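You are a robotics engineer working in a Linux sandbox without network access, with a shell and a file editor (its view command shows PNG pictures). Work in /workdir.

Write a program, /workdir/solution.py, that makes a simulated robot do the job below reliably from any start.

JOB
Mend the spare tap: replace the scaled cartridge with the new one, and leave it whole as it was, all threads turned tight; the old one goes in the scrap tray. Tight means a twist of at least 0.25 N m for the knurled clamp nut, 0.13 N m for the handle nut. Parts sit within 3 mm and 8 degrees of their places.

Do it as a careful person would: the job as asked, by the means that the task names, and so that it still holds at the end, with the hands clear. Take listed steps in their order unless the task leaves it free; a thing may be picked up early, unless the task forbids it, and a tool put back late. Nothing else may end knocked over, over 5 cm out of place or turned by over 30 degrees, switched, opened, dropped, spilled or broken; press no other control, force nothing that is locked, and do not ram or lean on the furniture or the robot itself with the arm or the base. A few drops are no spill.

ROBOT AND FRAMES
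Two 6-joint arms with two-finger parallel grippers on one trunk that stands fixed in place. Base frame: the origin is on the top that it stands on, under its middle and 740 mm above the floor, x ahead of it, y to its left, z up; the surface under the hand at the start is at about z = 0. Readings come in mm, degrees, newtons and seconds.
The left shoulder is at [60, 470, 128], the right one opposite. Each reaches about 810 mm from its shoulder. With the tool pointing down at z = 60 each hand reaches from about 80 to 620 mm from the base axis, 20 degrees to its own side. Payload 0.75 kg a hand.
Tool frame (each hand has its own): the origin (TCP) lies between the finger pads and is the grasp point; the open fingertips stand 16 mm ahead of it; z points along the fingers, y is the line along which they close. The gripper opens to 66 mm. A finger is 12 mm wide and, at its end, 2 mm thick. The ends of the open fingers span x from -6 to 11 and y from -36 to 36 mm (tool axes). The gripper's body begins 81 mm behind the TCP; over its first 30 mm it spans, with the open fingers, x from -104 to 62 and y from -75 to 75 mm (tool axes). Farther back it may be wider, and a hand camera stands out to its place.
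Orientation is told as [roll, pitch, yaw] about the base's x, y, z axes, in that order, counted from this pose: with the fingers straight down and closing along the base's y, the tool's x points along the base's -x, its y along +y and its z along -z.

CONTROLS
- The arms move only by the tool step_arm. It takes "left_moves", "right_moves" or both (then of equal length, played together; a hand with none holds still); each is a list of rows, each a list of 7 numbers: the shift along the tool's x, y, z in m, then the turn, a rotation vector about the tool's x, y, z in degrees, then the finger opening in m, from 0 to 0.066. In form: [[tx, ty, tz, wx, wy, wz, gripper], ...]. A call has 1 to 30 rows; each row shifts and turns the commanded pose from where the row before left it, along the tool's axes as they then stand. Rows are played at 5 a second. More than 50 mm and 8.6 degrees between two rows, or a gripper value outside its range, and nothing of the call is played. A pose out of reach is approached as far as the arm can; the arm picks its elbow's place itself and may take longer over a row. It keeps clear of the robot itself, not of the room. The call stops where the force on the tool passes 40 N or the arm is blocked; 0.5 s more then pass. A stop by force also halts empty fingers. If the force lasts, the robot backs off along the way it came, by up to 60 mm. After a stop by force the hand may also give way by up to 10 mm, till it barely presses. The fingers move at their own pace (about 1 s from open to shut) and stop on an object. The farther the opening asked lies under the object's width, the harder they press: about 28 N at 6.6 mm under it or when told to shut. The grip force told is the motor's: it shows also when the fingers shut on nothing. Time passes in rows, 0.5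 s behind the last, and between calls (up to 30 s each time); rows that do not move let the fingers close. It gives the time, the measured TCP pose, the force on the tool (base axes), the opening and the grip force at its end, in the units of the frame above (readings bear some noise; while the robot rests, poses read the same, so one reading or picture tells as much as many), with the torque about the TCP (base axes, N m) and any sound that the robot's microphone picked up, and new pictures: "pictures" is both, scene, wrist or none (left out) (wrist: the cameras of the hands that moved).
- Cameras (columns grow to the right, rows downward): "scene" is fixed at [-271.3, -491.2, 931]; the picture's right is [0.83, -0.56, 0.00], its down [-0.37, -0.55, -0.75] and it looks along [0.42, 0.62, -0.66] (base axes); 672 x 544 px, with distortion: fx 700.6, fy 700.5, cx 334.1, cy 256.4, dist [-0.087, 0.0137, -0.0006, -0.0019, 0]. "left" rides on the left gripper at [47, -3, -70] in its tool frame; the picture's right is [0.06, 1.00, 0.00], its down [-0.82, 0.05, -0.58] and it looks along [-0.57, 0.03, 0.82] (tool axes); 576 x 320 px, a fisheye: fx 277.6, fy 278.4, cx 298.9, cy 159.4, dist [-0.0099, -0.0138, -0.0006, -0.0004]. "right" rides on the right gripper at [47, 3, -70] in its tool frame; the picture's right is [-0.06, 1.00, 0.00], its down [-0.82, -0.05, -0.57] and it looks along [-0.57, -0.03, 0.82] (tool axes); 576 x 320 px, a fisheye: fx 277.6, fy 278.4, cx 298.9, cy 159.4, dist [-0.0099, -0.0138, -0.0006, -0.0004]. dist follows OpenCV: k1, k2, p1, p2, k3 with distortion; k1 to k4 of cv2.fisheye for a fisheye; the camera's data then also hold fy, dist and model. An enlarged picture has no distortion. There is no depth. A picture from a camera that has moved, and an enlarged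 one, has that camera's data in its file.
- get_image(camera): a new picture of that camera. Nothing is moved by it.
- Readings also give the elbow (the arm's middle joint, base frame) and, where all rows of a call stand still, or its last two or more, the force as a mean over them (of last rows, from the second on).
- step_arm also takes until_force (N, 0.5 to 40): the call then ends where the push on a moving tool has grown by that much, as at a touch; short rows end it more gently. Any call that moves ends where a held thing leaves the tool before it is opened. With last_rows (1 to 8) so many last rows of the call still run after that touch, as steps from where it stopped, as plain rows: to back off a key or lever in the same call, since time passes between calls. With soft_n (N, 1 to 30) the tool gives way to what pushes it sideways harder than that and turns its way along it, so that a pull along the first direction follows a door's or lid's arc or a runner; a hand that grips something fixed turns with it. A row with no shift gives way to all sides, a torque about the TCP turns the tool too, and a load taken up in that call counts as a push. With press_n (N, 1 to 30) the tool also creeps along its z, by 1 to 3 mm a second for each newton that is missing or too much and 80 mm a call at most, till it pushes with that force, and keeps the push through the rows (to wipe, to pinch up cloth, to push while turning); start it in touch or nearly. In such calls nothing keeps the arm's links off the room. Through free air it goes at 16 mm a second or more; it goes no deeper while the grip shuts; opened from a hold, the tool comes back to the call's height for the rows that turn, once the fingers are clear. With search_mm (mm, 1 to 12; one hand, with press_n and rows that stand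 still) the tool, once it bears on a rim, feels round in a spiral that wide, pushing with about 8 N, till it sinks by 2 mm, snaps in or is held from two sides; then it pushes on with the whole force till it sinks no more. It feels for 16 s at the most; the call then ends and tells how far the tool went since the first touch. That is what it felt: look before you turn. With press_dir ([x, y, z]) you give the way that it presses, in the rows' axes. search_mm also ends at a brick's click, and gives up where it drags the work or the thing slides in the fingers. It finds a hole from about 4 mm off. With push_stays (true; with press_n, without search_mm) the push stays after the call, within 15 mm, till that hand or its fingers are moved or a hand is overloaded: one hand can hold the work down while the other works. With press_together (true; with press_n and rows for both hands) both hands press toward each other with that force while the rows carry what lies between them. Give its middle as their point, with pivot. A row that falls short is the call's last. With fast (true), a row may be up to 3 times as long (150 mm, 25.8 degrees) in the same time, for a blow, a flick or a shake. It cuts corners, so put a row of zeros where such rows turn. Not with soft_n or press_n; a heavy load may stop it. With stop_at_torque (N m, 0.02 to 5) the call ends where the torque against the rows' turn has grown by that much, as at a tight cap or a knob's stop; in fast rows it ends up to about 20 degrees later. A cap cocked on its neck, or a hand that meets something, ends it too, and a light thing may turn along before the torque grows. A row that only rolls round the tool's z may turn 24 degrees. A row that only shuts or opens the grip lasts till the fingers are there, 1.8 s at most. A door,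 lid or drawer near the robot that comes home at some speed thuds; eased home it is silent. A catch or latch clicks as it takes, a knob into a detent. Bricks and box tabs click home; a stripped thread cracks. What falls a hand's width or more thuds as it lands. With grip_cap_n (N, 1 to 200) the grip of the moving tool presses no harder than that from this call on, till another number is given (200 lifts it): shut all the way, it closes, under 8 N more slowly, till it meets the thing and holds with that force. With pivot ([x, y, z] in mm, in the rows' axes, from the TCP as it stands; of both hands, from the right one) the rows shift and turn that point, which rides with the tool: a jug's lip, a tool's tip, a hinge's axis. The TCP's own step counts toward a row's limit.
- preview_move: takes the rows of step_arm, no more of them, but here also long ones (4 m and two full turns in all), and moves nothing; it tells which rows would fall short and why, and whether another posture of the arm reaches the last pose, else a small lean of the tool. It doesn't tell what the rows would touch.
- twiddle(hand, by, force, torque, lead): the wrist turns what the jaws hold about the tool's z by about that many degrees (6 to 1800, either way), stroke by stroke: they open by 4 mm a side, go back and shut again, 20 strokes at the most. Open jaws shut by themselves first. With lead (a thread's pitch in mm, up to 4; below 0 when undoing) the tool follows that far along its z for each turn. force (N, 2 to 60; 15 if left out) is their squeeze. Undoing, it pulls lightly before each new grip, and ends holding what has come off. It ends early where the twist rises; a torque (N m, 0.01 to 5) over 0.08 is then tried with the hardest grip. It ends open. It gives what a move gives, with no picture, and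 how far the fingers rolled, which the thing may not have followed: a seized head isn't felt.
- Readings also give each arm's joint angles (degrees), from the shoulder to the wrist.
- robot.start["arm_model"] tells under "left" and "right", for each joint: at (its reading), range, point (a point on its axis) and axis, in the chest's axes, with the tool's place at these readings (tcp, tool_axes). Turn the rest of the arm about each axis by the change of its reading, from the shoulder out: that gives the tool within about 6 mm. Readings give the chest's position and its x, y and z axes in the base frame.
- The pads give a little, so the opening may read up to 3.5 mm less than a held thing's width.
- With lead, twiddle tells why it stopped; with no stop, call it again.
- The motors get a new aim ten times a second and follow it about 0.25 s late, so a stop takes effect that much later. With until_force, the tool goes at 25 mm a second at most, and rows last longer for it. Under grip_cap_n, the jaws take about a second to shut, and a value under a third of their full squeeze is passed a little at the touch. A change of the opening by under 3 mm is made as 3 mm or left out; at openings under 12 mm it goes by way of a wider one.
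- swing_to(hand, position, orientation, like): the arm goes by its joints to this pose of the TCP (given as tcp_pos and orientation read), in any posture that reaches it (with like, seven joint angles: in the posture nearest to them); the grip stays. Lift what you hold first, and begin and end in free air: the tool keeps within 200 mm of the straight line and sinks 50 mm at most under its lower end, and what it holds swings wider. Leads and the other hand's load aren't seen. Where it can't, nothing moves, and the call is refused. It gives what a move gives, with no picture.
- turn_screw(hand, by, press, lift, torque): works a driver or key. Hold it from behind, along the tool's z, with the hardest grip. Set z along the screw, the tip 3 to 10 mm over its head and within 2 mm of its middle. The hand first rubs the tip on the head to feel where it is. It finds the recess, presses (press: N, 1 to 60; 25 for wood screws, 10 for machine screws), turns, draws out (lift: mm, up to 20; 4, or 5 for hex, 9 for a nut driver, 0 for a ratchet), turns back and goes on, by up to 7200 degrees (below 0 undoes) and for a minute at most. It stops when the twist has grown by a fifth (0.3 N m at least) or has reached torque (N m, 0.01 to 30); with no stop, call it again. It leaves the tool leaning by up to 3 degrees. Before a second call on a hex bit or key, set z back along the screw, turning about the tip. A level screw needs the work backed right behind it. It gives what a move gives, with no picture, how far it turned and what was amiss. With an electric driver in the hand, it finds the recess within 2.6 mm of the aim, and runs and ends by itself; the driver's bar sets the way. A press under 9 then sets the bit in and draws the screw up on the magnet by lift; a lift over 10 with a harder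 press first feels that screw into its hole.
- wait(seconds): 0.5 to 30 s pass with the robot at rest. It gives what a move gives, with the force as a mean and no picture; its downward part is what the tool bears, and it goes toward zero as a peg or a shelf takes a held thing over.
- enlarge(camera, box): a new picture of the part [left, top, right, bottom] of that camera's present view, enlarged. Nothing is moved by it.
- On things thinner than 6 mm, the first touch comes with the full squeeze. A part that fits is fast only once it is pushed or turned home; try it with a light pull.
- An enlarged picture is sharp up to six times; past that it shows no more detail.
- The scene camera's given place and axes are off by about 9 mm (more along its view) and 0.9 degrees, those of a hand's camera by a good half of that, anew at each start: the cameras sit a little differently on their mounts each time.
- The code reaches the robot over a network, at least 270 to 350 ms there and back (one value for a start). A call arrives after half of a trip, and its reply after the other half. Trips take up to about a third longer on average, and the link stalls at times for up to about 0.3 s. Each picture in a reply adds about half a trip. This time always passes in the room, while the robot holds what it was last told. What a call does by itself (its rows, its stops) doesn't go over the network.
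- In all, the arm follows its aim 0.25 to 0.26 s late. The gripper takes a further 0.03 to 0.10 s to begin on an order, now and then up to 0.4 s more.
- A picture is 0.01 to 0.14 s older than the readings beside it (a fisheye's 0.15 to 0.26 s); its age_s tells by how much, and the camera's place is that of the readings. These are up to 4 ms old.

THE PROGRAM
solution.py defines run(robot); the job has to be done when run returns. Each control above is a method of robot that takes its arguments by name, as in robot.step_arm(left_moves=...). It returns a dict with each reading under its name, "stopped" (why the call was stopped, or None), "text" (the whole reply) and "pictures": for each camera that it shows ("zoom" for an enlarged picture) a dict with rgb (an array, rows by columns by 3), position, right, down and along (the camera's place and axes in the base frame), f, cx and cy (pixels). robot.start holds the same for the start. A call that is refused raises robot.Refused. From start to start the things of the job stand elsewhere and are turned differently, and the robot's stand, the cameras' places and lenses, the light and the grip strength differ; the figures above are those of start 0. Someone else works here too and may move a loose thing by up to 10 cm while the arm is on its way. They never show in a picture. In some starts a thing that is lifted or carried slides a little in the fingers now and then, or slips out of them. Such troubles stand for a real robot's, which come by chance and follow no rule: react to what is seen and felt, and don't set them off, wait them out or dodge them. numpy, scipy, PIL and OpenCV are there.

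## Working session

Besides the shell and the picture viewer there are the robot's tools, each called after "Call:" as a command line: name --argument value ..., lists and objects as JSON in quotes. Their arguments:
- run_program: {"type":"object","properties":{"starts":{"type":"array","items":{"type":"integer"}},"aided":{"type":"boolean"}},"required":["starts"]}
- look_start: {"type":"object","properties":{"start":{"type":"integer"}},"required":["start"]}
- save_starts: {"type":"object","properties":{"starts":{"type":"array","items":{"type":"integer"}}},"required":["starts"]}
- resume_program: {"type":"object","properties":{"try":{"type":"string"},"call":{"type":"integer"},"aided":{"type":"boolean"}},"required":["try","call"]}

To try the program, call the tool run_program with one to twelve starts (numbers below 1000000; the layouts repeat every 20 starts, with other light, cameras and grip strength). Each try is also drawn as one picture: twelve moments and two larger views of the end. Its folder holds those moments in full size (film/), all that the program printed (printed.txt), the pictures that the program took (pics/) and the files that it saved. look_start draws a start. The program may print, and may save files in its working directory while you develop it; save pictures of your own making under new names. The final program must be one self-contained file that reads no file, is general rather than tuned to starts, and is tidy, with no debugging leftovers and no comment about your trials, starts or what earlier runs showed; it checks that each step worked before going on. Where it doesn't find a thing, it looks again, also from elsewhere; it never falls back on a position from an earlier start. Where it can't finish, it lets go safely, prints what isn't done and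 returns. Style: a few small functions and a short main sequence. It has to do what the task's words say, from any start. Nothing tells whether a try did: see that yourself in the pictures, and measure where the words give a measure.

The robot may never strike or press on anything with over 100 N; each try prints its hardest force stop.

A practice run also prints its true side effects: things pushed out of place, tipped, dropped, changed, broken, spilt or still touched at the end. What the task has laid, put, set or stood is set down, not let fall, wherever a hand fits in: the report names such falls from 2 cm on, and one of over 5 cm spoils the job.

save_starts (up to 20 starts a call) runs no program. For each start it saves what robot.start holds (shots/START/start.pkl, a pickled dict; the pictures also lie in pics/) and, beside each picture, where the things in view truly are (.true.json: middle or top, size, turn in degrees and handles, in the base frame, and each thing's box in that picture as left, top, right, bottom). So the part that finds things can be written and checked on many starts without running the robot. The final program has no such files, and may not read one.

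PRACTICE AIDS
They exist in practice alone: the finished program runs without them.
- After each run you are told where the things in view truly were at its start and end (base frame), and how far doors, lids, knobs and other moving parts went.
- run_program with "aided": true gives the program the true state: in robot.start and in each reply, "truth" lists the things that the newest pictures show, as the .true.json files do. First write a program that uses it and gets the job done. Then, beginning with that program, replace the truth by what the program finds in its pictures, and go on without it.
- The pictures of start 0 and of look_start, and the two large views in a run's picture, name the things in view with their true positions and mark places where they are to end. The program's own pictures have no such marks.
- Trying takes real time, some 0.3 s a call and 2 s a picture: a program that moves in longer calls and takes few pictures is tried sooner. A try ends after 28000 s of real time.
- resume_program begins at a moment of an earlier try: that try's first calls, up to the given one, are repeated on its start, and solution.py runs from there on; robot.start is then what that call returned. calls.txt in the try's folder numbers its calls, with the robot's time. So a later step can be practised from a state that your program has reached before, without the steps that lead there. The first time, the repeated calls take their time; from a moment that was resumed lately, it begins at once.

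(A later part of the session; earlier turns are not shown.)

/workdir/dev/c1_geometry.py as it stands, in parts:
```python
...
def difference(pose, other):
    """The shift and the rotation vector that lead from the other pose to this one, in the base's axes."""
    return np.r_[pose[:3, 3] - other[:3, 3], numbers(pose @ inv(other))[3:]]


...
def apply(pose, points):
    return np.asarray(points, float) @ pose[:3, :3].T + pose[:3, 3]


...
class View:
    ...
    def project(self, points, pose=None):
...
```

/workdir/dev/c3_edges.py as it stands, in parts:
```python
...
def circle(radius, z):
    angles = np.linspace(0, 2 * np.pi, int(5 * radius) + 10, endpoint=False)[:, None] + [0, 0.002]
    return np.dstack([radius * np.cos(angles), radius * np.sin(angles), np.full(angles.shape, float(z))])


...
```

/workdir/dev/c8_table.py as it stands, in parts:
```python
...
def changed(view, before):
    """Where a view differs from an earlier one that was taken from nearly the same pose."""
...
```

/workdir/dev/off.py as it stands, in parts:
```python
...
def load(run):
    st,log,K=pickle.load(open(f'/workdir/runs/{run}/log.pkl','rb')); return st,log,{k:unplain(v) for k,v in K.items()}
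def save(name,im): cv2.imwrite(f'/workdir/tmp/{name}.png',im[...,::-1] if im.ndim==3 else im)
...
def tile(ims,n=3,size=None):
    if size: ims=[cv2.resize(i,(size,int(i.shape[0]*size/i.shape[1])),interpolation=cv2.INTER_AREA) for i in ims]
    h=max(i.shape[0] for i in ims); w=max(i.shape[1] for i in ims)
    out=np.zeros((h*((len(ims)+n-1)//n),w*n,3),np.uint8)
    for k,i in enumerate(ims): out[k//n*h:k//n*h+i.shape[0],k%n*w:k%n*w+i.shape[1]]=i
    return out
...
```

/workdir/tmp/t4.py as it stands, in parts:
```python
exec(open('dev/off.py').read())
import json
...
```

Call:
run_program --starts '[3,7,8,16]' --aided true

```text
start 3: the program ran to its end; ended at 267 s after 121 calls; force stops 0; side effects: none; picture: runs/034_start3/film.png
truly, at the start (base frame, mm): new cartridge middle [224.0, -13.0, 41.0], turned -42.0 degrees; tap handle middle [270.0, 187.0, 154.0], turned -180.0 degrees; dome cover middle [270.0, 152.0, 117.0], turned 180.0 degrees; handle nut middle [270.0, 153.0, 174.0], turned -180.0 degrees; scrap top [361.0, -62.0, 4.0], turned -88.0 degrees; spare tap body middle [270.0, 193.0, 58.0], turned 180.0 degrees; sediment cartridge middle [305.0, -332.0, 50.0], turned -90.0 degrees; water filter base middle [270.0, -568.0, 34.0], turned -90.0 degrees; carbon cartridge middle [205.0, -332.0, 50.0], turned -90.0 degrees; housing seal middle [405.0, -477.0, 19.0], turned -90.0 degrees; mineral cartridge middle [405.0, -332.0, 50.0], turned -90.0 degrees; leaflet middle [549.0, 255.0, 133.0], turned -86.0 degrees; housing seal middle [405.0, -567.0, 19.0], turned -90.0 degrees; seal rest middle [405.0, -567.0, 8.0], turned -90.0 degrees; housing seal middle [405.0, -658.0, 19.0], turned -90.0 degrees; leaflet middle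 [576.0, -567.0, 133.0], turned -90.0 degrees
truly, at the end (base frame, mm): new cartridge middle [224.0, -13.0, 41.0], turned -42.0 degrees; tap handle middle [270.0, 187.0, 153.0], turned -180.0 degrees; dome cover middle [270.0, 153.0, 117.0], turned -180.0 degrees; handle nut middle [270.0, 153.0, 176.0], turned 3.0 degrees; scrap top [361.0, -62.0, 4.0], turned -88.0 degrees; spare tap body middle [270.0, 193.0, 58.0], turned -180.0 degrees; sediment cartridge middle [305.0, -332.0, 50.0], turned -90.0 degrees; scrap tray middle [361.0, -62.0, 11.0], turned -88.0 degrees; water filter base middle [270.0, -568.0, 34.0], turned -90.0 degrees; carbon cartridge middle [205.0, -332.0, 50.0], turned -90.0 degrees; housing seal middle [405.0, -477.0, 19.0], turned -90.0 degrees; mineral cartridge middle [405.0, -332.0, 50.0], turned -90.0 degrees; leaflet middle [549.0, 255.0, 133.0], turned -86.0 degrees; housing seal middle [405.0, -567.0, 19.0], turned -90.0 degrees; seal rest middle [405.0, -567.0, 8.0], turned -90.0 degrees; housing seal middle [405.0, -658.0, 19.0], turned -90.0 degrees

start 7: the program ran to its end; ended at 1971 s after 778 calls; force stops 1, the hardest at 40 N; side effects: tp old was dropped, not set down; picture: runs/034_start7/film.png
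truly, at the start (base frame, mm): new cartridge middle [264.0, -24.0, 41.0], turned 81.0 degrees; tap handle middle [320.0, 187.0, 154.0], turned -180.0 degrees; dome cover middle [320.0, 152.0, 117.0], turned 180.0 degrees; handle nut middle [320.0, 153.0, 174.0], turned -180.0 degrees; scrap top [428.0, -22.0, 4.0], turned -104.0 degrees; carbon cartridge middle [255.0, -332.0, 50.0], turned -90.0 degrees; sediment cartridge middle [355.0, -332.0, 50.0], turned -90.0 degrees; water filter base middle [320.0, -568.0, 34.0], turned -90.0 degrees; spare tap body middle [320.0, 193.0, 58.0], turned 180.0 degrees; mineral cartridge middle [455.0, -332.0, 50.0], turned -90.0 degrees; housing seal middle [455.0, -477.0, 19.0], turned -90.0 degrees; housing seal middle [455.0, -567.0, 19.0], turned -90.0 degrees; seal rest middle [455.0, -567.0, 8.0], turned -90.0 degrees; leaflet middle [595.0, 281.0, 133.0], turned -86.0 degrees; inlet elbow middle [275.0, -244.0, 18.0], turned -90.0 degrees; flow knob middle [375.0, -253.0, 13.0], turned -90.0 degrees
truly, at the end (base frame, mm): new cartridge middle [264.0, -24.0, 41.0], turned 81.0 degrees; stop ring middle [325.0, 365.0, 5.0], turned -177.0 degrees; tap handle middle [383.0, 381.0, 9.0], turned 34.0 degrees; knurled clamp nut middle [189.0, 152.0, 11.0], turned -58.0 degrees; dome cover middle [367.0, 483.0, 25.0], turned 6.0 degrees; handle nut middle [331.0, 441.0, 9.0], turned -64.0 degrees; scaled cartridge middle [194.0, 198.0, 17.0], turned -72.0 degrees; scrap top [428.0, -22.0, 4.0], turned -104.0 degrees; spare tap body middle [320.0, 193.0, 58.0], turned 180.0 degrees; carbon cartridge middle [255.0, -332.0, 50.0], turned -90.0 degrees; sediment cartridge middle [355.0, -332.0, 50.0], turned -90.0 degrees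; water filter base middle [320.0, -568.0, 34.0], turned -90.0 degrees; mineral cartridge middle [455.0, -332.0, 50.0], turned -90.0 degrees; housing seal middle [455.0, -477.0, 19.0], turned -90.0 degrees; housing seal middle [455.0, -567.0, 19.0], turned -90.0 degrees; seal rest middle [455.0, -567.0, 8.0], turned -90.0 degrees

start 8: the program ran to its end; ended at 1841 s after 687 calls; force stops 0; side effects: none; picture: runs/034_start8/film.png
truly, at the start (base frame, mm): new cartridge middle [340.0, 70.0, 41.0], turned -11.0 degrees; tap handle middle [270.0, 237.0, 154.0], turned -180.0 degrees; dome cover middle [270.0, 202.0, 117.0], turned 180.0 degrees; handle nut middle [270.0, 203.0, 174.0], turned -180.0 degrees; scrap top [304.0, -42.0, 4.0], turned -96.0 degrees; water filter base middle [270.0, -518.0, 34.0], turned -90.0 degrees; housing seal middle [405.0, -427.0, 19.0], turned -90.0 degrees; housing seal middle [405.0, -517.0, 19.0], turned -90.0 degrees; sediment cartridge middle [305.0, -282.0, 50.0], turned -90.0 degrees; seal rest middle [405.0, -517.0, 8.0], turned -90.0 degrees; carbon cartridge middle [205.0, -282.0, 50.0], turned -90.0 degrees; mineral cartridge middle [405.0, -282.0, 50.0], turned -90.0 degrees; housing seal middle [405.0, -607.0, 19.0], turned -90.0 degrees; spare tap body middle [270.0, 243.0, 58.0], turned 180.0 degrees; leaflet middle [576.0, -517.0, 133.0], turned -90.0 degrees; leaflet middle [561.0, 206.0, 133.0], turned -94.0 degrees
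truly, at the end (base frame, mm): new cartridge middle [340.0, 70.0, 41.0], turned -11.0 degrees; stop ring middle [256.0, 449.0, 5.0], turned 72.0 degrees; tap handle middle [215.0, 265.0, 47.0], turned 94.0 degrees; knurled clamp nut middle [270.0, 203.0, 121.0], turned -40.0 degrees; dome cover middle [137.0, 213.0, 27.0], turned 90.0 degrees; handle nut middle [287.0, 494.0, 9.0], turned 177.0 degrees; scaled cartridge middle [270.0, 205.0, 133.0], turned -176.0 degrees; scrap top [304.0, -42.0, 4.0], turned -96.0 degrees; spare tap body middle [270.0, 243.0, 58.0], turned -180.0 degrees; water filter base middle [270.0, -518.0, 34.0], turned -90.0 degrees; leaflet middle [561.0, 206.0, 133.0], turned -94.0 degrees; housing seal middle [405.0, -427.0, 19.0], turned -90.0 degrees; housing seal middle [405.0, -517.0, 19.0], turned -90.0 degrees; scrap tray middle [304.0, -42.0, 11.0], turned -96.0 degrees; sediment cartridge middle [305.0, -282.0, 50.0], turned -90.0 degrees; seal rest middle [405.0, -517.0, 8.0], turned -90.0 degrees

start 16: the program ran to its end; ended at 1173 s after 514 calls; force stops 0; side effects: tp knob on the floor; tp old was dropped, not set down; picture: runs/034_start16/film.png
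truly, at the start (base frame, mm): new cartridge middle [135.0, 90.0, 41.0], turned 161.0 degrees; tap handle middle [270.0, 237.0, 154.0], turned -180.0 degrees; dome cover middle [270.0, 202.0, 117.0], turned 180.0 degrees; handle nut middle [270.0, 203.0, 174.0], turned -180.0 degrees; scrap top [259.0, 28.0, 4.0], turned 177.0 degrees; water filter base middle [270.0, -518.0, 34.0], turned -90.0 degrees; housing seal middle [405.0, -427.0, 19.0], turned -90.0 degrees; housing seal middle [405.0, -517.0, 19.0], turned -90.0 degrees; spare tap body middle [270.0, 243.0, 58.0], turned 180.0 degrees; sediment cartridge middle [305.0, -282.0, 50.0], turned -90.0 degrees; seal rest middle [405.0, -517.0, 8.0], turned -90.0 degrees; carbon cartridge middle [205.0, -282.0, 50.0], turned -90.0 degrees; mineral cartridge middle [405.0, -282.0, 50.0], turned -90.0 degrees; housing seal middle [405.0, -607.0, 19.0], turned -90.0 degrees; leaflet middle [503.0, 180.0, 133.0], turned -93.0 degrees; leaflet middle [576.0, -517.0, 133.0], turned -90.0 degrees
truly, at the end (base frame, mm): new cartridge middle [135.0, 90.0, 41.0], turned 161.0 degrees; stop ring middle [128.0, 254.0, 5.0], turned 60.0 degrees; tap handle middle [338.0, 431.0, 9.0], turned 35.0 degrees; knurled clamp nut middle [270.0, 459.0, 11.0], turned -172.0 degrees; dome cover middle [381.0, 259.0, 25.0], turned 56.0 degrees; scaled cartridge middle [507.0, 635.0, 14.0], turned 97.0 degrees; scrap top [259.0, 28.0, 4.0], turned 177.0 degrees; leaflet middle [503.0, 180.0, 133.0], turned -93.0 degrees; water filter base middle [270.0, -518.0, 34.0], turned -90.0 degrees; spare tap body middle [270.0, 243.0, 58.0], turned -180.0 degrees; housing seal middle [405.0, -427.0, 19.0], turned -90.0 degrees; housing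 seal middle [405.0, -517.0, 19.0], turned -90.0 degrees; sediment cartridge middle [305.0, -282.0, 50.0], turned -90.0 degrees; seal rest middle [405.0, -517.0, 8.0], turned -90.0 degrees; carbon cartridge middle [205.0, -282.0, 50.0], turned -90.0 degrees; mineral cartridge middle [405.0, -282.0, 50.0], turned -90.0 degrees
```

```bash
cd /workdir; cat > dev/dr.sh <<'E'
#!/bin/sh
cd /workdir; for d in runs/${1}_*/; do echo "== $d"; grep -E "^DROP|^TRUTH|^MINE|^Mishap|recognise|seen_on_tap|Error|^  # " ${d}out.txt | grep -vE "heard: (pop|snap|thud)'\]" | sed -E 's/ n [0-9]+ t [0-9]+//; s/recognise ([a-z ]+) \[[^]]*\] -> \(\[[^]]*\], /recognise \1 (/; s/  +/ /g' | cut -c1-${2:-110}; done
E
sh dev/dr.sh 034
```

```text
== runs/034_start16/
DROP handle nut at -15 102
 # 102 step_arm ['heard: thud, thud']
TRUTH fell handle nut [-164. 116. -731.] tilt 180 yaw -94.0
Mishap handle nut a pose is out of reach
DROP handle at 2 271
TRUTH fell handle [ 43. 259. 9.] tilt 8 yaw 79.0
 recognise handle [300.55 477.76 0. 0. 0. 0. ] (., .) (., .) -> ([272.39 473.51 2.65 -6.47 6.43 -99.93], 0.68)
MINE found handle [ 37.69 260.02 9.53] tilt 8 yaw -100
TRUTH found handle [ 43. 259. 9.] tilt 8 yaw 79.0
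MINE parked handle [ 63.82 229.44 7.77] tilt 8 yaw -145
TRUTH parked handle [ 68. 228. 9.] tilt 7 yaw 35.0
DROP dome cover on axis from 150
TRUTH fell dome cover [ 0. 0. 119.] tilt 0 yaw 179.0
 seen_on_tap dome cover -> [269.21 206.77 95.08 -0.23 -0.19 0.26]
MINE found dome cover [ -0.12 -0.35 119.69] tilt 0 yaw 0
TRUTH found dome cover [ 0. 0. 119.] tilt 0 yaw 179.0
DROP dome cover at 3 86
TRUTH fell dome cover [111. 56. 25.] tilt 180 yaw 56.0
Mishap dome cover a pose is out of reach
DROP stop ring at -9 -108
TRUTH fell stop ring [ 14. -71. 38.] tilt 0 yaw 166.0
 recognise stop ring [251.63 90.14 0. 0. 0. 0. ] (., .) (., .) -> ([250.41 86.69 17.09 -66.52 69.67 67.84], 0.
 recognise stop ring [221.55 -12.23 0. 0. 0. 0. ] (., .) (., .) -> ([236.23 -21.34 16.73 -68.15 69.42 68.73], 
 recognise stop ring [301.37 232.08 0. 0. 0. 0. ] (., .) (., .) -> ([303.18 229.03 49.83 -66.8 70.12 67.51], 0
 recognise stop ring [122.65 8.42 0. 0. 0. 0. ] (.) (.) -> ([142.46 -11.08 16.91 -9.2 89.71 9.19], 0.06)
 recognise stop ring [81.27 64.15 0. 0. 0. 0. ] (.) (.) -> ([106.55 79.33 16.93 -82.91 59.51 82.71], 0.07)
 recognise stop ring [396.23 224.48 0. 0. 0. 0. ] (., .) (., .) -> ([ 406.66 208.62 16.74 -121.42 3. 130.01], 
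 recognise stop ring [113.81 -69.57 0. 0. 0. 0. ] (.) (.) -> ([112.39 -74.08 16.9 -70.06 69.87 68.97], 0.35)
 recognise stop ring [295.66 139.53 0. 0. 0. 0. ] (., .) (., .) -> ([283.95 136.28 35.04 -0.11 -0.24 -0. ], 0.
MINE found stop ring [ 14.66 -71.28 40.6 ] tilt 0 yaw -0
TRUTH found stop ring [ 14. -71. 38.] tilt 0 yaw 166.0
Mishap stop ring the stop ring is not where it was
DROP clamp nut on axis from 186
TRUTH fell clamp nut [ 0. 0. 121.] tilt 0 yaw -39.0
 seen_on_tap clamp nut -> [268.81 207.14 111.77 0.08 -0.04 0.28]
MINE found clamp nut [ -0.42 -0.21 122.86] tilt 0 yaw 0
TRUTH found clamp nut [ 0. 0. 121.] tilt 0 yaw -39.0
DROP clamp nut at -4 261
TRUTH fell clamp nut [ 0. 256. 11.] tilt 0 yaw -172.0
 recognise clamp nut [300.09 448.08 0. 0. 0. 0. ] (., .) (., .) -> ([ 335.64 466.77 24.05 116.63 19.24 -117.59
 recognise clamp nut [281.39 238.59 0. 0. 0. 0. ] (., .) (., .) -> ([289.25 245.76 56.79 100.7 42.69 -99.84], 
Mishap clamp nut a pose is out of reach
DROP old cartridge on axis from 138
TRUTH fell old cartridge [ 0. 2. 133.] tilt 0 yaw 179.0
 seen_on_tap old cartridge -> [269.17 207.42 92.54 0.48 0.09 -0.63]
MINE found old cartridge [ 0.08 1.78 134.06] tilt 0 yaw -1
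TRUTH found old cartridge [ 0. 2. 133.] tilt 0 yaw 179.0
DROP old cartridge at 17 280
TRUTH fell old cartridge [237. 432. 14.] tilt 90 yaw 97.0
 recognise old cartridge [500.43 342.95 0. 0. 0. 0. ] (., .) (., .) -> ([501.84 314.38 0.37 -1.04 0.54 4.64], 
 recognise old cartridge [303.6 224.15 0. 0. 0. 0. ] (., .) (., .) -> ([ 336.83 206.5 47.72 104.66 -45.29 -111
 recognise old cartridge [547.42 328.11 0. 0. 0. 0. ] (.) (.) -> ([545.46 369.64 15.22 71.18 66.76 -68.44], 0.
Mishap old cartridge a pose is out of reach
== runs/034_start3/
DROP handle nut on axis from 178
TRUTH fell handle nut [ 0. 0. 176.] tilt 0 yaw 11.0
 seen_on_tap handle nut -> [262.1 151.94 168.01 0.27 0.07 -0.28]
MINE found handle nut [ -0.7 -0.27 178.93] tilt 0 yaw -0
TRUTH found handle nut [ 0. 0. 176.] tilt 0 yaw 11.0
 # 117 step_arm ['stopped in row 17 (left hand): the held thing left the tool; the commanded pose is now the m
Mishap handle nut the arm was stopped (stopped in row 17 (left hand): the held thing left the tool; the comman
== runs/034_start7/
DROP handle nut at 2 119
TRUTH fell handle nut [129. 50. 9.] tilt 180 yaw -64.0
 recognise handle nut [432.57 206.66 0. 0. 0. 0. ] (., .) (., .) -> ([435.61 198.58 18.67 0. 179.8 -0.05], 0.6
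MINE found handle nut [129.16 49.23 9.8 ] tilt 180 yaw 0
TRUTH found handle nut [129. 50. 9.] tilt 180 yaw -64.0
 # 154 step_arm ['stopped in row 7 (left hand): the force on the tool passed its limit at 40 N (the readings a
Mishap handle nut the arm was stopped (stopped in row 7 (left hand): the force on the tool passed its limit at
DROP handle on axis from 194
TRUTH fell handle [ 0. 35. 159.] tilt 12 yaw -180.0
 seen_on_tap handle -> [305.79 149.18 158.08 -0.54 -0.16 -0.21]
MINE found handle [ 0.08 32.42 169.03] tilt 1 yaw 0
TRUTH found handle [ 0. 35. 159.] tilt 12 yaw -180.0
DROP handle at 16 48
TRUTH fell handle [136. 136. 9.] tilt 8 yaw 176.0
 recognise handle [319.39 223.13 0. 0. 0. 0. ] (., .) (., .) -> ([286.23 196.03 49.91 0.88 91.32 -10.02], 0.35
 recognise handle [219.66 116.56 0. 0. 0. 0. ] (., .) (., .) -> ([214.81 98.49 17.4 -3.05 89.29 -7.99], 0.46)
 recognise handle [438.6 285.7 0. 0. 0. 0. ] (., .) (., .) -> ([441.05 249.67 3.4 -7.51 0.36 -4.42], 0.60)
MINE found handle [136.9 134.07 9.72] tilt 8 yaw -4
TRUTH found handle [136. 136. 9.] tilt 8 yaw 176.0
MINE parked handle [ 63.08 230.22 7.81] tilt 8 yaw -145
TRUTH parked handle [ 63. 228. 9.] tilt 7 yaw 34.0
DROP dome cover at -14 94
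 # 272 step_arm ['heard: thud, thud']
TRUTH fell dome cover [-180. -71. 25.] tilt 0 yaw 21.0
 recognise dome cover [327.63 209.83 0. 0. 0. 0. ] (., .) (., .) -> ([303.96 224.01 60.32 -7.75 89.61 7.76], 0
 recognise dome cover [291.19 172. 0. 0. 0. 0. ] (., .) (., .) -> ([ 277.34 194.85 84.36 -0. -179.5 0.04], 0.3
 recognise dome cover [283.55 276.85 0. 0. 0. 0. ] (., .) (., .) -> ([ 267.02 253.12 51.26 0. -179.56 0.81], 0
 recognise dome cover [324.02 299.41 0. 0. 0. 0. ] (., .) (., .) -> ([299.85 308.34 26.53 43.53 82.13 -43.55],
 recognise dome cover [357.51 232.57 0. 0. 0. 0. ] (., .) (., .) -> ([ 375.91 212.58 60.28 -101.11 41.45 101.1
 recognise dome cover [470.48 338.07 0. 0. 0. 0. ] (., .) (., .) -> ([445.06 335.45 27.17 -19.77 88.8 19.64], 
 recognise dome cover [-96.82 327.37 0. 0. 0. 0. ] (.) (.) -> ([-145.64 329.38 28.24 0.51 91.57 -0.5 ], 0.20)
 recognise dome cover [154.73 96.74 0. 0. 0. 0. ] (., .) (., .) -> ([146.48 97.05 27.33 96.31 48.02 -94.92], 0
 recognise dome cover [338.74 173.06 0. 0. 0. 0. ] (., .) (., .) -> ([312.9 172.37 59.56 0.28 90.26 -0.29], 0.
 recognise dome cover [282.02 132.59 0. 0. 0. 0. ] (., .) (., .) -> ([ 305.77 135.01 59.53 126.33 0.81 -127.46
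 recognise dome cover [372.92 13.18 0. 0. 0. 0. ] (., .) (., .) -> ([389.18 -16.75 26.63 -58.22 75.5 58.37], 0
 recognise dome cover [172.91 14.47 0. 0. 0. 0. ] (., .) (., .) -> ([150.71 35.17 51.26 0. 179.82 -0.29], 0.05
 recognise dome cover [347.78 397.02 0. 0. 0. 0. ] (., .) (., .) -> ([345.32 425. 26.78 72.36 66.61 -73.02], 0
 recognise dome cover [332.23 98.28 0. 0. 0. 0. ] (., .) (., .) -> ([332.21 98.37 32.76 -0.19 0.01 0. ], 0.36)
 recognise dome cover [123.99 71.49 0. 0. 0. 0. ] (., .) (., .) -> ([126.7 80.96 0.31 0.03 -0.57 -0. ], 0.53)
MINE found dome cover [-179.45 -69.37 26.76] tilt 0 yaw 0
TRUTH found dome cover [-180. -71. 25.] tilt 0 yaw 21.0
MINE parked dome cover [ 48.98 330.14 25.81] tilt 0 yaw -90
TRUTH parked dome cover [ 47. 330. 25.] tilt 0 yaw 6.0
DROP stop ring at 2 154
TRUTH fell stop ring [ 5. 212. 5.] tilt 0 yaw -177.0
 recognise stop ring [248.03 354.75 0. 0. 0. 0. ] (.) (.) -> ([228.31 364.91 16.88 -0.64 90.02 0.63], 0.01)
 recognise stop ring [357.19 232.93 0. 0. 0. 0. ] (., .) (., .) -> ([352.09 232.25 49.94 -1.52 90.23 1.51], 0.
 recognise stop ring [419.53 402.45 0. 0. 0. 0. ] (., .) (., .) -> ([397.26 384.05 16.84 82.63 59.38 -82.82], 
 recognise stop ring [470.11 340.28 0. 0. 0. 0. ] (., .) (., .) -> ([ 495.81 347.55 17.21 122.61 9.72 -122.5 ]
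 recognise stop ring [248.26 481.98 0. 0. 0. 0. ] (.) (.) -> ([ 265.56 472.01 16.9 -125.34 4.03 125.46], 0.03)
 recognise stop ring [450.61 449.35 0. 0. 0. 0. ] (., .) (., .) -> ([474.91 479.94 17.04 61.09 74.68 -60.59], 
 recognise stop ring [527.82 468.31 0. 0. 0. 0. ] (., .) (., .) -> ([529.22 483.64 17.16 66.96 70.7 -67. ], 0.
MINE found stop ring [222.02 329.44 16.94] tilt 90 yaw -87
TRUTH found stop ring [ 5. 212. 5.] tilt 0 yaw -177.0
Mishap stop ring the stop ring lies where the hand cannot take it
DROP clamp nut at 18 100
TRUTH fell clamp nut [ 95. -35. 11.] tilt 180 yaw -148.0
 recognise clamp nut [327.45 208.47 0. 0. 0. 0. ] (., .) (., .) -> ([342.99 227.54 56.8 84.06 58.24 -84.19], 0
 recognise clamp nut [391.59 330.72 0. 0. 0. 0. ] (., .) (., .) -> ([ 401.34 355.89 23.7 106.63 34.21 -107.15]
 recognise clamp nut [407.81 118.88 0. 0. 0. 0. ] (., .) (., .) -> ([402.57 114.99 23.03 0. 179.92 -1.71], 0.5
MINE found clamp nut [ 96.76 -34.86 12.92] tilt 179 yaw 0
TRUTH found clamp nut [ 95. -35. 11.] tilt 180 yaw -148.0
Mishap clamp nut a pose is out of reach
DROP old cartridge on axis from 121
TRUTH fell old cartridge not in view
 seen_on_tap old cartridge -> [306.19 148.97 93.09 0.51 -0.03 4. ]
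MINE found old cartridge [ 0.2 1.08 134.24] tilt 0 yaw 4
TRUTH found old cartridge not in view
DROP old cartridge at -4 86
TRUTH fell old cartridge [-126. 45. 17.] tilt 90 yaw -72.0
 recognise old cartridge [327.07 208.24 0. 0. 0. 0. ] (., .) (., .) -> ([353.8 270.84 48.23 74.37 67.04 -74.47
 recognise old cartridge [181.95 199.04 0. 0. 0. 0. ] (., .) (., .) -> ([140.1 185.09 15.92 -0.87 90.2 27.3 ],
 recognise old cartridge [393.54 333.17 0. 0. 0. 0. ] (., .) (., .) -> ([ 414.94 385.69 13.56 102.35 39.92 -10
 recognise old cartridge [389.96 40.36 0. 0. 0. 0. ] (., .) (., .) -> ([385.5 23.77 -0.05 -0.14 0.64 0.06], 0.
 recognise old cartridge [343.75 235.22 0. 0. 0. 0. ] (., .) (., .) -> ([ 383.26 235.73 46.79 121.4 -10.99 -12
 recognise old cartridge [524.63 175.78 0. 0. 0. 0. ] (., .) (., .) -> ([486.69 130.82 14.98 17.23 92.39 51.07
 recognise old cartridge [343.71 167.41 0. 0. 0. 0. ] (., .) (., .) -> ([316.19 192.24 47.49 -15.04 91.91 -43.
 recognise old cartridge [334.82 100.77 0. 0. 0. 0. ] (., .) (., .) -> ([310.72 73.83 47.69 -37.14 84.14 36.61
Mishap old cartridge the old cartridge was not found
== runs/034_start8/
DROP handle nut on axis from 175
TRUTH fell handle nut [ 0. 0. 176.] tilt 0 yaw 1.0
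 seen_on_tap handle nut -> [275.03 210.81 169.46 -0.04 0.12 0.82]
MINE found handle nut [ -0.07 -0.88 179.01] tilt 0 yaw -0
TRUTH found handle nut [ 0. 0. 176.] tilt 0 yaw 1.0
DROP handle nut at -78 -77
TRUTH fell handle nut [-93. -15. 9.] tilt 180 yaw 100.0
 recognise handle nut [186.54 197.13 0. 0. 0. 0. ] (., .) (., .) -> ([183.45 195.16 19.21 0. 179.59 0.6 ], 0.6
MINE found handle nut [-91.38 -14.98 10.58] tilt 179 yaw -1
TRUTH found handle nut [-93. -15. 9.] tilt 180 yaw 100.0
Mishap handle nut the handle nut could not be taken
DROP handle on axis from 172
TRUTH fell handle [-55. 62. 47.] tilt 89 yaw 94.0
 seen_on_tap handle -> None
 recognise handle [226.42 279.3 0. 0. 0. 0. ] (., .) (., .) -> ([ 204.15 306.49 56.98 -173.19 -32.2 0.28], 0.4
 recognise handle [243.29 193.85 0. 0. 0. 0. ] (., .) (., .) -> ([ 254.33 227.25 49.29 -123.93 -6.68 125.75], 
 recognise handle [248.41 234.77 0. 0. 0. 0. ] (., .) (., .) -> ([261.97 221.63 49.79 13.75 -89.98 22.53], 0.5
 recognise handle [272.64 250.73 0. 0. 0. 0. ] (., .) (., .) -> ([249.21 240.15 49.23 -5.52 90.29 -3.68], 0.43
 recognise handle [328.54 209.52 0. 0. 0. 0. ] (., .) (., .) -> ([ 328.43 240.94 55.97 -178.74 -1.26 -0.81], 0
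 recognise handle [286.54 285.52 0. 0. 0. 0. ] (., .) (., .) -> ([282.89 270.49 50.29 -0.03 -88.87 8.8 ], 0.42
 recognise handle [134.04 170.34 0. 0. 0. 0. ] (., .) (., .) -> ([140.39 205.39 1.93 -4.86 -7.45 110.57], 0.07
 recognise handle [312.99 161.22 0. 0. 0. 0. ] (., .) (., .) -> ([ 334.53 196.69 54.99 -151.63 96.31 -1.04], 0
 recognise handle [372.44 166.63 0. 0. 0. 0. ] (., .) (., .) -> ([334.65 146.16 1.82 -7.99 1.08 -21.26], 0.33)
 recognise handle [310.41 96.79 0. 0. 0. 0. ] (., .) (., .) -> ([ 339.16 146.86 17.23 -126.67 -13.18 126.1 ], 
 recognise handle [390.4 138.09 0. 0. 0. 0. ] (., .) (., .) -> ([331.89 150.73 17.15 49.01 81.88 -57.37], 0.20
 recognise handle [408.76 62.36 0. 0. 0. 0. ] (., .) (., .) -> ([ 351.88 84.06 21.81 -126.8 -127.61 1.31], 0.1
 recognise handle [488.75 128.23 0. 0. 0. 0. ] (., .) (., .) -> ([ 488.49 145.69 17.73 -124.27 -7.22 121.6 ], 
 recognise handle [ 29.78 139.17 0. 0. 0. 0. ] (., .) (., .) -> ([-24.93 150.01 17.01 50.06 81.25 -58.35], 0.0
 recognise handle [307.23 404.14 0. 0. 0. 0. ] (., .) (., .) -> ([ 268.89 414.4 17.2 -122.45 5.78 -124.38], 0.
Mishap handle a pose is out of reach
DROP dome cover at 20 165
 # 456 step_arm ['heard: thud, thud']
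TRUTH fell dome cover [113. 225. 25.] tilt 180 yaw -71.0
 recognise dome cover [288.03 334.25 0. 0. 0. 0. ] (., .) (., .) -> ([313.78 290.73 26.77 -69.04 68.96 69.52],
 recognise dome cover [368.38 451.04 0. 0. 0. 0. ] (., .) (., .) -> ([ 381.74 438.98 49.72 0. -179.94 -0.75], 
MINE found dome cover [110.03 226.19 24.85] tilt 180 yaw -1
TRUTH found dome cover [113. 225. 25.] tilt 180 yaw -71.0
Mishap dome cover the dome cover is not where it was
DROP stop ring on axis from 183
TRUTH fell stop ring [ 0. 0. 132.] tilt 0 yaw -180.0
 seen_on_tap stop ring -> [274.89 211.75 127.37 0.33 0.15 0.8 ]
MINE found stop ring [ -0.01 -0.11 133.12] tilt 0 yaw -0
TRUTH found stop ring [ 0. 0. 132.] tilt 0 yaw -180.0
DROP stop ring at 26 45
TRUTH fell stop ring [150. 0. 5.] tilt 180 yaw 161.0
 recognise stop ring [292.73 272.29 0. 0. 0. 0. ] (., .) (., .) -> ([316.21 268.74 48.86 73.04 66.63 -73.2 ], 
 recognise stop ring [426.08 222.2 0. 0. 0. 0. ] (., .) (., .) -> ([425.14 214.19 0.28 -0.45 0.34 0. ], 0.60)
MINE found stop ring [150.31 0.38 6.31] tilt 1 yaw -1
TRUTH found stop ring [150. 0. 5.] tilt 180 yaw 161.0
MINE parked stop ring [-17.22 245.49 4.38] tilt 0 yaw -90
TRUTH parked stop ring [-14. 246. 5.] tilt 180 yaw 72.0
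DROP clamp nut on axis from 190
TRUTH fell clamp nut [ 0. 0. 121.] tilt 0 yaw -3.0
 seen_on_tap clamp nut -> [275.02 211.37 111.6 0.03 -0.12 0.78]
MINE found clamp nut [ 0.08 -0.39 122.86] tilt 0 yaw -0
TRUTH found clamp nut [ 0. 0. 121.] tilt 0 yaw -3.0
 # 683 step_arm ['stopped in row 5 (left hand): the held thing left the tool; the commanded pose is now the me
Mishap clamp nut the arm was stopped (stopped in row 5 (left hand): the held thing left the tool; the commande
```

```bash
cd /workdir && grep -vE "so far" runs/034_start3/out.txt | sed -n '/^DROP/,$p' | cut -c1-200 | head -30; echo; grep -vE "so far" runs/034_start8/out.txt | tail -42 | cut -c1-200 | grep -v "truth"
```

```text
DROP handle nut on axis from 178
TRUTH fell handle nut [  0.   0. 176.] tilt 0 yaw 11.0
STATE dropped handle nut 0 call 106
  sight -> [262.65 152.96  -1.92   0.25   0.05  -0.28] n 108 t 241
   fit 4 handle nut off [-0.7  -0.27  0.28  0.02  0.02  0.  ] share 0.64
 seen_on_tap handle nut -> [262.1  151.94 168.01   0.27   0.07  -0.28] n 109 t 241
search handle nut -> [262.1  151.94 168.01   0.27   0.07  -0.28] n 109 t 241
MINE  found handle nut [ -0.7   -0.27 178.93] tilt 0 yaw -0
TRUTH found handle nut [  0.   0. 176.] tilt 0 yaw 11.0
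    roll -307.2 Mz 0.01 F [ 0.7 -1.8  2. ] w 65.8 g 0.0 j7 -158.4
 sight -> [262.41 152.83  -1.91   0.12   0.04  -0.31] n 113 t 250
 close_on -> None n 116 t 256
  # 117 step_arm ['stopped in row 17 (left hand): the held thing left the tool; the commanded pose is now the measured one']
 take_off RAISES Trouble('the arm was stopped (stopped in row 17 (left hand): the held thing left the tool; the commanded pose is now the measured one)') n 117
Mishap handle nut the arm was stopped (stopped in row 17 (left hand): the held thing left the tool; the commanded pose is now the measured one)
TROUBLE n 117 p [-12.93  -9.98 193.  ] tilt [0.82 0.89] yaw 87.6 F [ 1.3 -1.5  1.7] M [ 0.2   0.12 -0.01] w 0.0 dz 0.00
   truth {'name': 'new cartridge', 'centre': [224.0, -13.0, 41.0], 'yaw': -42.0, 'tilt': 0, 'foot_top_z': [0.0, 81.0]}
   truth {'name': 'tap handle', 'centre': [270.0, 187.0, 153.0], 'yaw': 180.0, 'tilt': 3, 'foot_top_z': [139.0, 166.0]}
   truth {'name': 'dome cover', 'centre': [270.0, 153.0, 117.0], 'yaw': -180.0, 'tilt': 0, 'foot_top_z': [92.0, 143.0]}
   truth {'name': 'handle nut', 'centre': [270.0, 153.0, 176.0], 'yaw': -51.0, 'tilt': 0, 'foot_top_z': [167.0, 185.0]}
   truth {'name': 'spare tap body', 'centre': [270.0, 193.0, 58.0], 'yaw': -180.0, 'tilt': 0, 'foot_top_z': [0.0, 116.0]}
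   truth {'name': 'scrap tray', 'centre': [361.0, -62.0, 11.0], 'yaw': -88.0, 'tilt': 0, 'foot_top_z': [0.0, 22.0]}
   truth {'name': 'sediment cartridge', 'centre': [305.0, -332.0, 50.0], 'yaw': -90.0, 'tilt': 0, 'foot_top_z': [0.0, 100.0]}
   truth {'name': 'carbon cartridge', 'centre': [205.0, -332.0, 50.0], 'yaw': -90.0, 'tilt': 0, 'foot_top_z': [0.0, 100.0]}
   truth {'name': 'mineral cartridge', 'centre': [405.0, -332.0, 50.0], 'yaw': -90.0, 'tilt': 0, 'foot_top_z': [0.0, 100.0]}
STATE trouble1 call 118
empty_hand handle nut -> False n 121 t 267
DONE
cpu 41.161439623

    roll -319.9 Mz 0.00 F [ 0.  -0.1  0.1] w 61.0 g 0.1 j7 -159.8
 sight -> [274.22 211.33  -0.72   0.01   0.23   0.8 ] n 631 t 1740
 close_on -> None n 637 t 1749
    roll 320.0 Mz -0.02 F [ 1.1 -0.2 -2.2] w 47.3 g 32.4 j7 159.4
    roll -319.5 Mz -0.01 F [ 0.   0.  -1.8] w 61.3 g 0.1 j7 -159.5
 sight -> [274.08 211.31  -0.87  -0.01   0.24   0.77] n 641 t 1760
 close_on -> None n 646 t 1768
    roll 320.0 Mz -0.03 F [-0.6  0.2 -3.2] w 45.9 g 31.7 j7 159.5
 loosen -> True n 651 t 1778
take_off -> None n 653 t 1784
DROP clamp nut on axis from 190
TRUTH fell clamp nut [  0.   0. 121.] tilt 0 yaw -3.0
STATE dropped clamp nut 0 call 659
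  sight -> [274.89 211.88  -0.61   0.06   0.01   0.78] n 661 t 1797
   fit 23 clamp nut off [ 0.11 -0.4  -2.89 -0.04 -0.13  0.  ] share 0.89
 seen_on_tap clamp nut -> [275.02 211.37 111.6    0.03  -0.12   0.78] n 662 t 1797
search clamp nut -> [275.02 211.37 111.6    0.03  -0.12   0.78] n 662 t 1797
MINE  found clamp nut [  0.08  -0.39 122.86] tilt 0 yaw -0
TRUTH found clamp nut [  0.   0. 121.] tilt 0 yaw -3.0
    roll -300.8 Mz 0.06 F [-1.8  2.  -0.3] w 66.1 g 0.0 j7 -159.2
 sight -> [274.16 210.97  -0.78  -0.02   0.28   0.8 ] n 666 t 1806
 close_on -> None n 677 t 1822
    roll 320.0 Mz -0.05 F [-0.4  0.1 -3. ] w 46.2 g 32.0 j7 160.5
 loosen -> True n 682 t 1832
  # 683 step_arm ['stopped in row 5 (left hand): the held thing left the tool; the commanded pose is now the measured one']
 take_off RAISES Trouble('the arm was stopped (stopped in row 5 (left hand): the held thing left the tool; the commanded pose is now the measured one)') n 683
Mishap clamp nut the arm was stopped (stopped in row 5 (left hand): the held thing left the tool; the commanded pose is now the measured one)
TROUBLE n 683 p [ -0.95   2.08 164.36] tilt [-0.63 -0.2 ] yaw 108.6 F [ 2.1 -0.1 -0.6] M [-0.1  -0.01 -0.07] w 9.5 dz 0.00
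STATE trouble4 call 684
empty_hand clamp nut -> False n 687 t 1841
DONE
cpu 794.937232168
```

```bash
cd /workdir && cat tmp/ev2.py; python3 tmp/ev2.py 034_start3 111 120 | cut -c1-200
```

```text
import pickle,sys,numpy as np
d,a,b=sys.argv[1],int(sys.argv[2]),int(sys.argv[3])
start,log,keep=pickle.load(open(f'runs/{d}/log.pkl','rb'))
for i in range(a,b+1):
    name,k,r=log[i-1]
    if 'left_tcp_pos' in r:
        m=np.array(k.get('left_moves',[[0]*7]))
        print(i,name[:4],len(m),'dz %.1f'%(m[:,2].sum()*1000),r['left_tcp_pos'],'F',r['left_contact_force'],'w',r['left_grip_width'],[(t['name'][:6],t['centre'],t.get('tilt')) for t in r.get('truth') or [] if len(sys.argv)>4 and sys.argv[4] in t['name']])
111 step 3 dz -8.2 [265.9, 145.6, 227.4] F [-3.2, 4.0, -4.1] w 65.8 []
112 step 20 dz 0.0 [266.6, 144.6, 228.5] F [0.7, -1.8, 2.0] w 65.8 []
114 step 4 dz 36.9 [267.3, 145.0, 196.2] F [0.3, -0.4, 4.2] w 65.8 []
115 step 2 dz 2.8 [266.8, 145.8, 193.4] F [-0.1, -0.1, 1.7] w 65.8 []
116 step 2 dz 0.0 [267.0, 145.7, 192.2] F [-0.8, 0.8, 1.8] w 20.7 []
117 step 21 dz -0.9 [253.9, 135.8, 194.0] F [1.3, -1.5, 1.7] w 0.0 []
119 step 2 dz 0.0 [247.2, 131.8, 194.0] F [-2.1, -1.5, 0.2] w 35.6 []
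120 step 6 dz -37.9 [253.3, 135.6, 224.6] F [0.3, 0.1, -3.9] w 36.1 []
```

```bash
cd /workdir && python3 - <<'E'
import pickle,numpy as np
np.set_printoptions(precision=2,suppress=True,linewidth=200)
st,log,K=pickle.load(open('runs/034_start3/log.pkl','rb'))
for i in list(range(86,98))+list(range(110,122)):
    n,k,r=log[i-1]
    if 'left_joint angles' in r and n=='step_arm':
        m=np.array(k['left_moves']); print(i,len(m),m[:,:6].sum(0)*[1e3,1e3,1e3,1,1,1],r['left_tcp_pos'],r['left_joint angles'],r['left_grip_width'],'t',r['t'])
E
```

```text
86 2 [0. 0. 0. 0. 0. 0.] [267.2, 145.6, 191.3] [57.4, 3.5, 0.0, 92.8, 0.0, 81.1, -158.7] 20.7 t 197.2
87 21 [   0.      0.     -0.89    0.      0.   -320.  ] [267.1, 145.5, 191.9] [57.4, 3.4, 0.0, 92.8, 0.1, 81.0, 161.1] 20.7 t 202.3
88 2 [0. 0. 0. 0. 0. 0.] [267.0, 145.9, 191.9] [57.4, 3.4, 0.0, 92.8, 0.1, 81.1, 161.1] 35.6 t 203.7
89 20 [  0.     0.     0.     0.     0.   319.67] [266.8, 146.8, 192.4] [57.4, 3.3, 0.0, 92.8, 0.0, 81.4, -157.9] 35.6 t 208.6
91 2 [ 2.27 -0.36  4.09 -0.04 -0.18  0.77] [267.1, 146.2, 192.5] [57.4, 3.3, 0.0, 92.8, 0.0, 81.1, -159.0] 35.6 t 210.7
92 2 [ 0.41 -0.   -0.02  0.    0.12  0.01] [268.2, 145.8, 192.3] [57.3, 3.4, 0.0, 92.8, 0.0, 80.9, -159.1] 35.6 t 212.0
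93 2 [-0.24  0.16 -0.02 -0.04 -0.07 -0.01] [267.7, 145.9, 192.1] [57.3, 3.4, 0.0, 92.8, 0.1, 81.0, -159.2] 35.6 t 213.2
94 2 [0. 0. 0. 0. 0. 0.] [267.5, 145.6, 192.0] [57.2, 3.4, 0.0, 92.8, 0.3, 80.9, -159.3] 20.7 t 215.1
95 21 [   0.      0.     -0.89    0.      0.   -320.  ] [267.0, 145.7, 192.3] [57.4, 3.5, 0.0, 92.6, 0.1, 81.3, 160.4] 20.7 t 220.1
96 2 [ 1.22 -0.42 -3.72  0.09  0.25  0.  ] [267.3, 145.6, 194.2] [57.4, 3.5, 0.0, 92.3, 0.1, 81.7, 160.6] 20.7 t 221.4
97 2 [ 0.03 -0.01 -1.3   0.   -0.   -0.  ] [267.3, 145.4, 195.0] [57.4, 3.5, 0.0, 92.1, 0.1, 81.9, 160.6] 20.7 t 222.6
111 3 [ 2.79 -0.1  -8.18 -0.27 -0.49 -0.  ] [265.9, 145.6, 227.4] [57.5, 2.8, 0.0, 86.8, 0.1, 87.5, 148.6] 65.8 t 244.8
112 20 [  0.     0.     0.     0.     0.   307.22] [266.6, 144.6, 228.5] [57.6, 2.9, 0.0, 86.4, 0.0, 87.6, -158.4] 65.8 t 249.7
114 4 [-1.96 -3.1  36.89  0.31 -0.37 -0.01] [267.3, 145.0, 196.2] [57.5, 3.2, 0.0, 92.3, -0.1, 81.5, -158.5] 65.8 t 252.4
115 2 [-0.79 -0.58  2.77  0.12 -0.33  0.01] [266.8, 145.8, 193.4] [57.5, 3.3, 0.0, 92.7, -0.1, 81.3, -158.5] 65.8 t 253.6
116 2 [0. 0. 0. 0. 0. 0.] [267.0, 145.7, 192.2] [57.5, 3.3, 0.0, 92.9, -0.1, 81.1, -158.8] 20.7 t 255.5
117 21 [   0.      0.     -0.89    0.      0.   -320.  ] [253.9, 135.8, 194.0] [59.3, 3.4, 0.0, 92.4, 1.0, 81.2, 147.9] 0.0 t 260.0
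119 2 [0. 0. 0. 0. 0. 0.] [247.2, 131.8, 194.0] [60.3, 3.4, 0.0, 92.4, 1.5, 81.1, 147.7] 35.6 t 262.5
120 6 [  2.06  -0.22 -37.92   0.3    0.48  -0.  ] [253.3, 135.6, 224.6] [59.4, 3.4, 0.0, 86.6, 1.2, 87.4, 147.7] 36.1 t 264.5
121 2 [0. 0. 0. 0. 0. 0.] [253.2, 135.6, 225.6] [59.4, 3.3, 0.0, 86.6, 1.2, 87.4, 147.7] 66.0 t 266.7
```

```bash
cd /workdir && f(){ grep -vE "so far|   truth|roll|sight" runs/$1/out.txt | sed -n "/^DROP $2/,/^Mishap/p" | grep -v "^  recognise" | cut -c1-210 | head -$3; }; f 034_start7 "handle nut" 14; echo; f 034_start8 "handle nut at" 60 | grep -E "way_up|fit|sink|Mishap"
```

```text
DROP handle nut at 2 119
  # 116 step_arm ['heard: thud']
TRUTH fell handle nut [129.  50.   9.] tilt 180 yaw -64.0
STATE dropped handle nut 0 call 120
 recognise handle nut [432.57 206.66   0.     0.     0.     0.  ] (., .) (., .) -> ([435.61 198.58  18.67   0.   179.8   -0.05], 0.61) n 128 t 278
search handle nut -> [435.61 198.58  18.67   0.   179.8   -0.05] n 128 t 278
MINE  found handle nut [129.16  49.23   9.8 ] tilt 180 yaw 0
TRUTH found handle nut [129.  50.   9.] tilt 180 yaw -64.0
 way_up -> ([435.61 198.58  18.67 127.17 127.17   0.18], [-0.   0.  -3.5  0.   0.   0. ], [ 318.83  439.51   18.   -127.36 -127.18   -0.08]) n 129 t 278
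  fit 3 handle nut off [ 0.71  1.13  1.61 -0.03  0.13  0.  ] share 0.87
 close_on -> None n 137 t 299
    fit 4 handle nut off [-0.42  0.33 -0.95 -0.09 -0.42 -0.  ] share 0.85
  inspect handle nut -> True n 142 t 311
  sink -> 1.39 n 147 t 318

 way_up -> ([183.45 195.16  19.21   0.   179.59   0.6 ], [  7.21   0.    -1.5    0.   -42.     0.  ], [ 144.7   209.62   17.74    1.33 -179.83   -0.  ]) n 152 t 318
  fit 5 handle nut off [-1.93 -0.58  0.45  0.27 -0.11 -0.  ] share 0.75
    fit 6 handle nut off [-0.17  0.27 -0.26  0.33  0.34 -0.  ] share 0.71
  sink -> 1.29 n 171 t 362
 way_up -> ([ 145.12  208.67   19.24 -178.38  -24.04   -0.23], [-0.   0.  -3.5  0.   0.   0. ], [ 282.4   501.69   17.35 -126.26 -128.13    0.18]) n 175 t 368
  fit 7 handle nut off [ 0.74 -0.18  1.31 -0.    0.14 -0.  ] share 0.90
    fit 8 handle nut off [-0.25  0.4   1.   -0.12 -0.47  0.  ] share 0.85
  sink -> 0.33 n 201 t 418
 way_up -> ([ 282.63  501.02   18.08 -126.43 -127.89    0.1 ], [-0.   0.  -3.5  0.   0.   0. ], [ 282.4   501.69   17.35 -126.26 -128.13    0.18]) n 205 t 424
  fit 9 handle nut off [-0.11  0.67  0.68 -0.47  0.14 -0.  ] share 0.90
    fit 10 handle nut off [-0.1   0.41  0.32 -0.08 -0.05  0.  ] share 0.87
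  sink -> 0.15 n 223 t 449
 way_up -> ([ 283.15  500.47   17.79 -126.73 -127.73   -0.08], [-0.   0.  -3.5  0.   0.   0. ], [ 282.4   501.69   17.35 -126.26 -128.13    0.18]) n 227 t 455
  fit 11 handle nut off [ 0.17  0.42  0.91 -0.18  0.2  -0.  ] share 0.92
    fit 12 handle nut off [-0.13  0.42  0.45 -0.16 -0.16  0.  ] share 0.86
  sink -> 0.22 n 244 t 479
 way_up -> ([283.92 502.24  17.76 126.06 128.39   0.28], [-0.   0.  -3.5  0.   0.   0. ], [ 282.4   501.69   17.35 -126.26 -128.13    0.18]) n 248 t 485
  fit 13 handle nut off [ 0.27  0.3   0.97 -0.29  0.33  0.  ] share 0.89
    fit 14 handle nut off [ 0.08  0.4   1.4   0.3  -0.32  0.  ] share 0.86
  sink -> 0.30 n 268 t 512
Mishap handle nut the handle nut could not be taken
```

```bash
cd /workdir && grep -vE "so far|   truth|roll|sight" runs/034_start7/out.txt | sed -n "/^DROP handle nut/,/^TROUBLE/p" | tail -9 | cut -c1-250; python3 tmp/ev2.py 034_start7 147 158; python3 - <<'E'
import pickle,numpy as np
st,log,K=pickle.load(open('/workdir/runs/034_start7/log.pkl','rb'))
for i in range(149,156):
    n,k,r=log[i-1]; print(i,r.get('left_joint angles'),r.get('left_elbow'),r.get('left_orientation'))
E
```

```text
    fit 4 handle nut off [-0.42  0.33 -0.95 -0.09 -0.42 -0.  ] share 0.85
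  inspect handle nut -> True n 142 t 311
  sink -> 1.39 n 147 t 318
 set_down -> None n 151 t 324
 way_up -> ([320.17 438.5   19.97 -23.21 178.33  -0.23], [-10.19   0.     1.18   0.    42.     0.  ], [168.62 154.24  10.52  23.62  87.73 -23.54]) n 151 t 324
  # 154 step_arm ['stopped in row 7 (left hand): the force on the tool passed its limit at 40 N (the readings are from after the stop); the commanded pose is now the measured one']
 pick_up RAISES Trouble('the arm was stopped (stopped in row 7 (left hand): the force on the tool passed its limit at 40 N (the readings are from after the stop); the commanded pose is now the measured one)') n 154
Mishap handle nut the arm was stopped (stopped in row 7 (left hand): the force on the tool passed its limit at 40 N (the readings are from after the stop); the commanded pose is now the measured one)
TROUBLE n 154 p [ 56.98 301.36  78.43] tilt [-0.34 42.52] yaw 15.5 F [ 0.8 -0.1 -2.3] M [-0.01 -0.18  0.04] w 66.0 dz 0.00
147 step 2 dz 1.2 [331.1, 440.5, 22.2] F [-3.7, -0.4, 10.9] w 21.0 []
148 step 2 dz -6.6 [331.9, 440.4, 22.8] F [-2.5, 0.4, -2.8] w 21.0 []
149 step 2 dz 0.0 [332.5, 440.0, 22.9] F [-0.1, -0.5, -1.4] w 36.0 []
150 step 4 dz -23.7 [331.7, 440.6, 43.2] F [1.2, -0.2, -5.3] w 36.0 []
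151 step 2 dz 0.0 [332.5, 440.4, 43.9] F [2.9, 0.1, -3.6] w 66.0 []
152 step 14 dz -183.4 [330.5, 442.1, 225.5] F [1.3, -0.7, -3.3] w 66.0 []
153 step 26 dz -0.6 [370.9, 453.2, 220.5] F [-8.1, -0.2, -2.7] w 66.0 []
154 step 8 dz 137.7 [372.3, 455.3, 70.3] F [0.8, -0.1, -2.3] w 66.0 []
156 step 2 dz 0.0 [372.4, 455.3, 70.5] F [1.7, -0.5, -1.7] w 36.0 []
157 step 20 dz -117.3 [371.2, 453.9, 217.5] F [1.6, 0.5, -3.6] w 36.0 []
158 step 2 dz 0.0 [371.2, 453.9, 218.0] F [2.2, 0.3, -4.0] w 66.0 []
149 [7.2, -2.6, 0.0, 136.5, -2.0, 42.6, -78.9] [104.9, 464.0, 429.9] [3.6, 0.7, -87.5]
150 [7.1, -5.5, 0.0, 134.7, -1.8, 47.9, -79.1] [89.9, 465.9, 431.9] [3.1, 0.8, -87.4]
151 [7.1, -5.5, 0.0, 134.6, -1.8, 47.9, -79.1] [89.9, 465.9, 431.9] [3.2, 0.8, -87.4]
152 [7.0, -18.6, 0.0, 109.8, -1.6, 85.5, -80.0] [21.2, 475.1, 430.9] [3.5, 0.9, -87.0]
153 [-2.0, 14.1, 0.0, 81.0, 9.4, 121.7, 19.6] [190.8, 474.8, 404.9] [3.3, 37.7, 20.4]
154 [-2.2, 23.9, 0.0, 96.7, 7.9, 97.7, 14.9] [236.1, 477.0, 378.0] [3.3, 38.9, 20.0]
155 None None None
```

```bash
cd /workdir && cat > tmp/t5.py <<'E'
exec(open('dev/off.py').read())
st,log,K=load('034_start7')
D=K['drops']
for d in D: print(d[0],None if d[1] is None else d[1][0],d[2:5])
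print(len(K['changed']))
k=[i for i,d in enumerate(D) if d[0]=='stop ring'][0]
ims=[]
for v,b in K['changed'][D[k][2]:D[k+1][2]][:4]:
    m=changed(v,b); im=v.rgb.copy(); im[m>0]=im[m>0]//2+np.array([127,0,127],np.uint8)
    p=v.project(apply(D[k][5],D[k][1][0])); cv2.circle(im,tuple(int(c) for c in p),22,(0,255,0),1)
    ims+=[b.rgb,v.rgb,im]; print(difference(v.pose,b.pose))
save('a',tile(ims,3))
E
rm -f tmp/a.png; python3 tmp/t5.py
```

```text
handle nut [129.  50.   9.] [0, 0, 3]
handle [  0.  35. 159.] [1, 1, 5]
handle [136. 136.   9.] [1, 1, 6]
dome cover [-180.  -71.   25.] [2, 4, 8]
stop ring [  5. 212.   5.] [9, 19, 10]
clamp nut [ 95. -35.  11.] [10, 26, 10]
old cartridge None [11, 29, 15]
old cartridge [-126.   45.   17.] [11, 29, 16]
21
[-1.72  3.2   1.03 -0.49 -0.52 -0.17]
```

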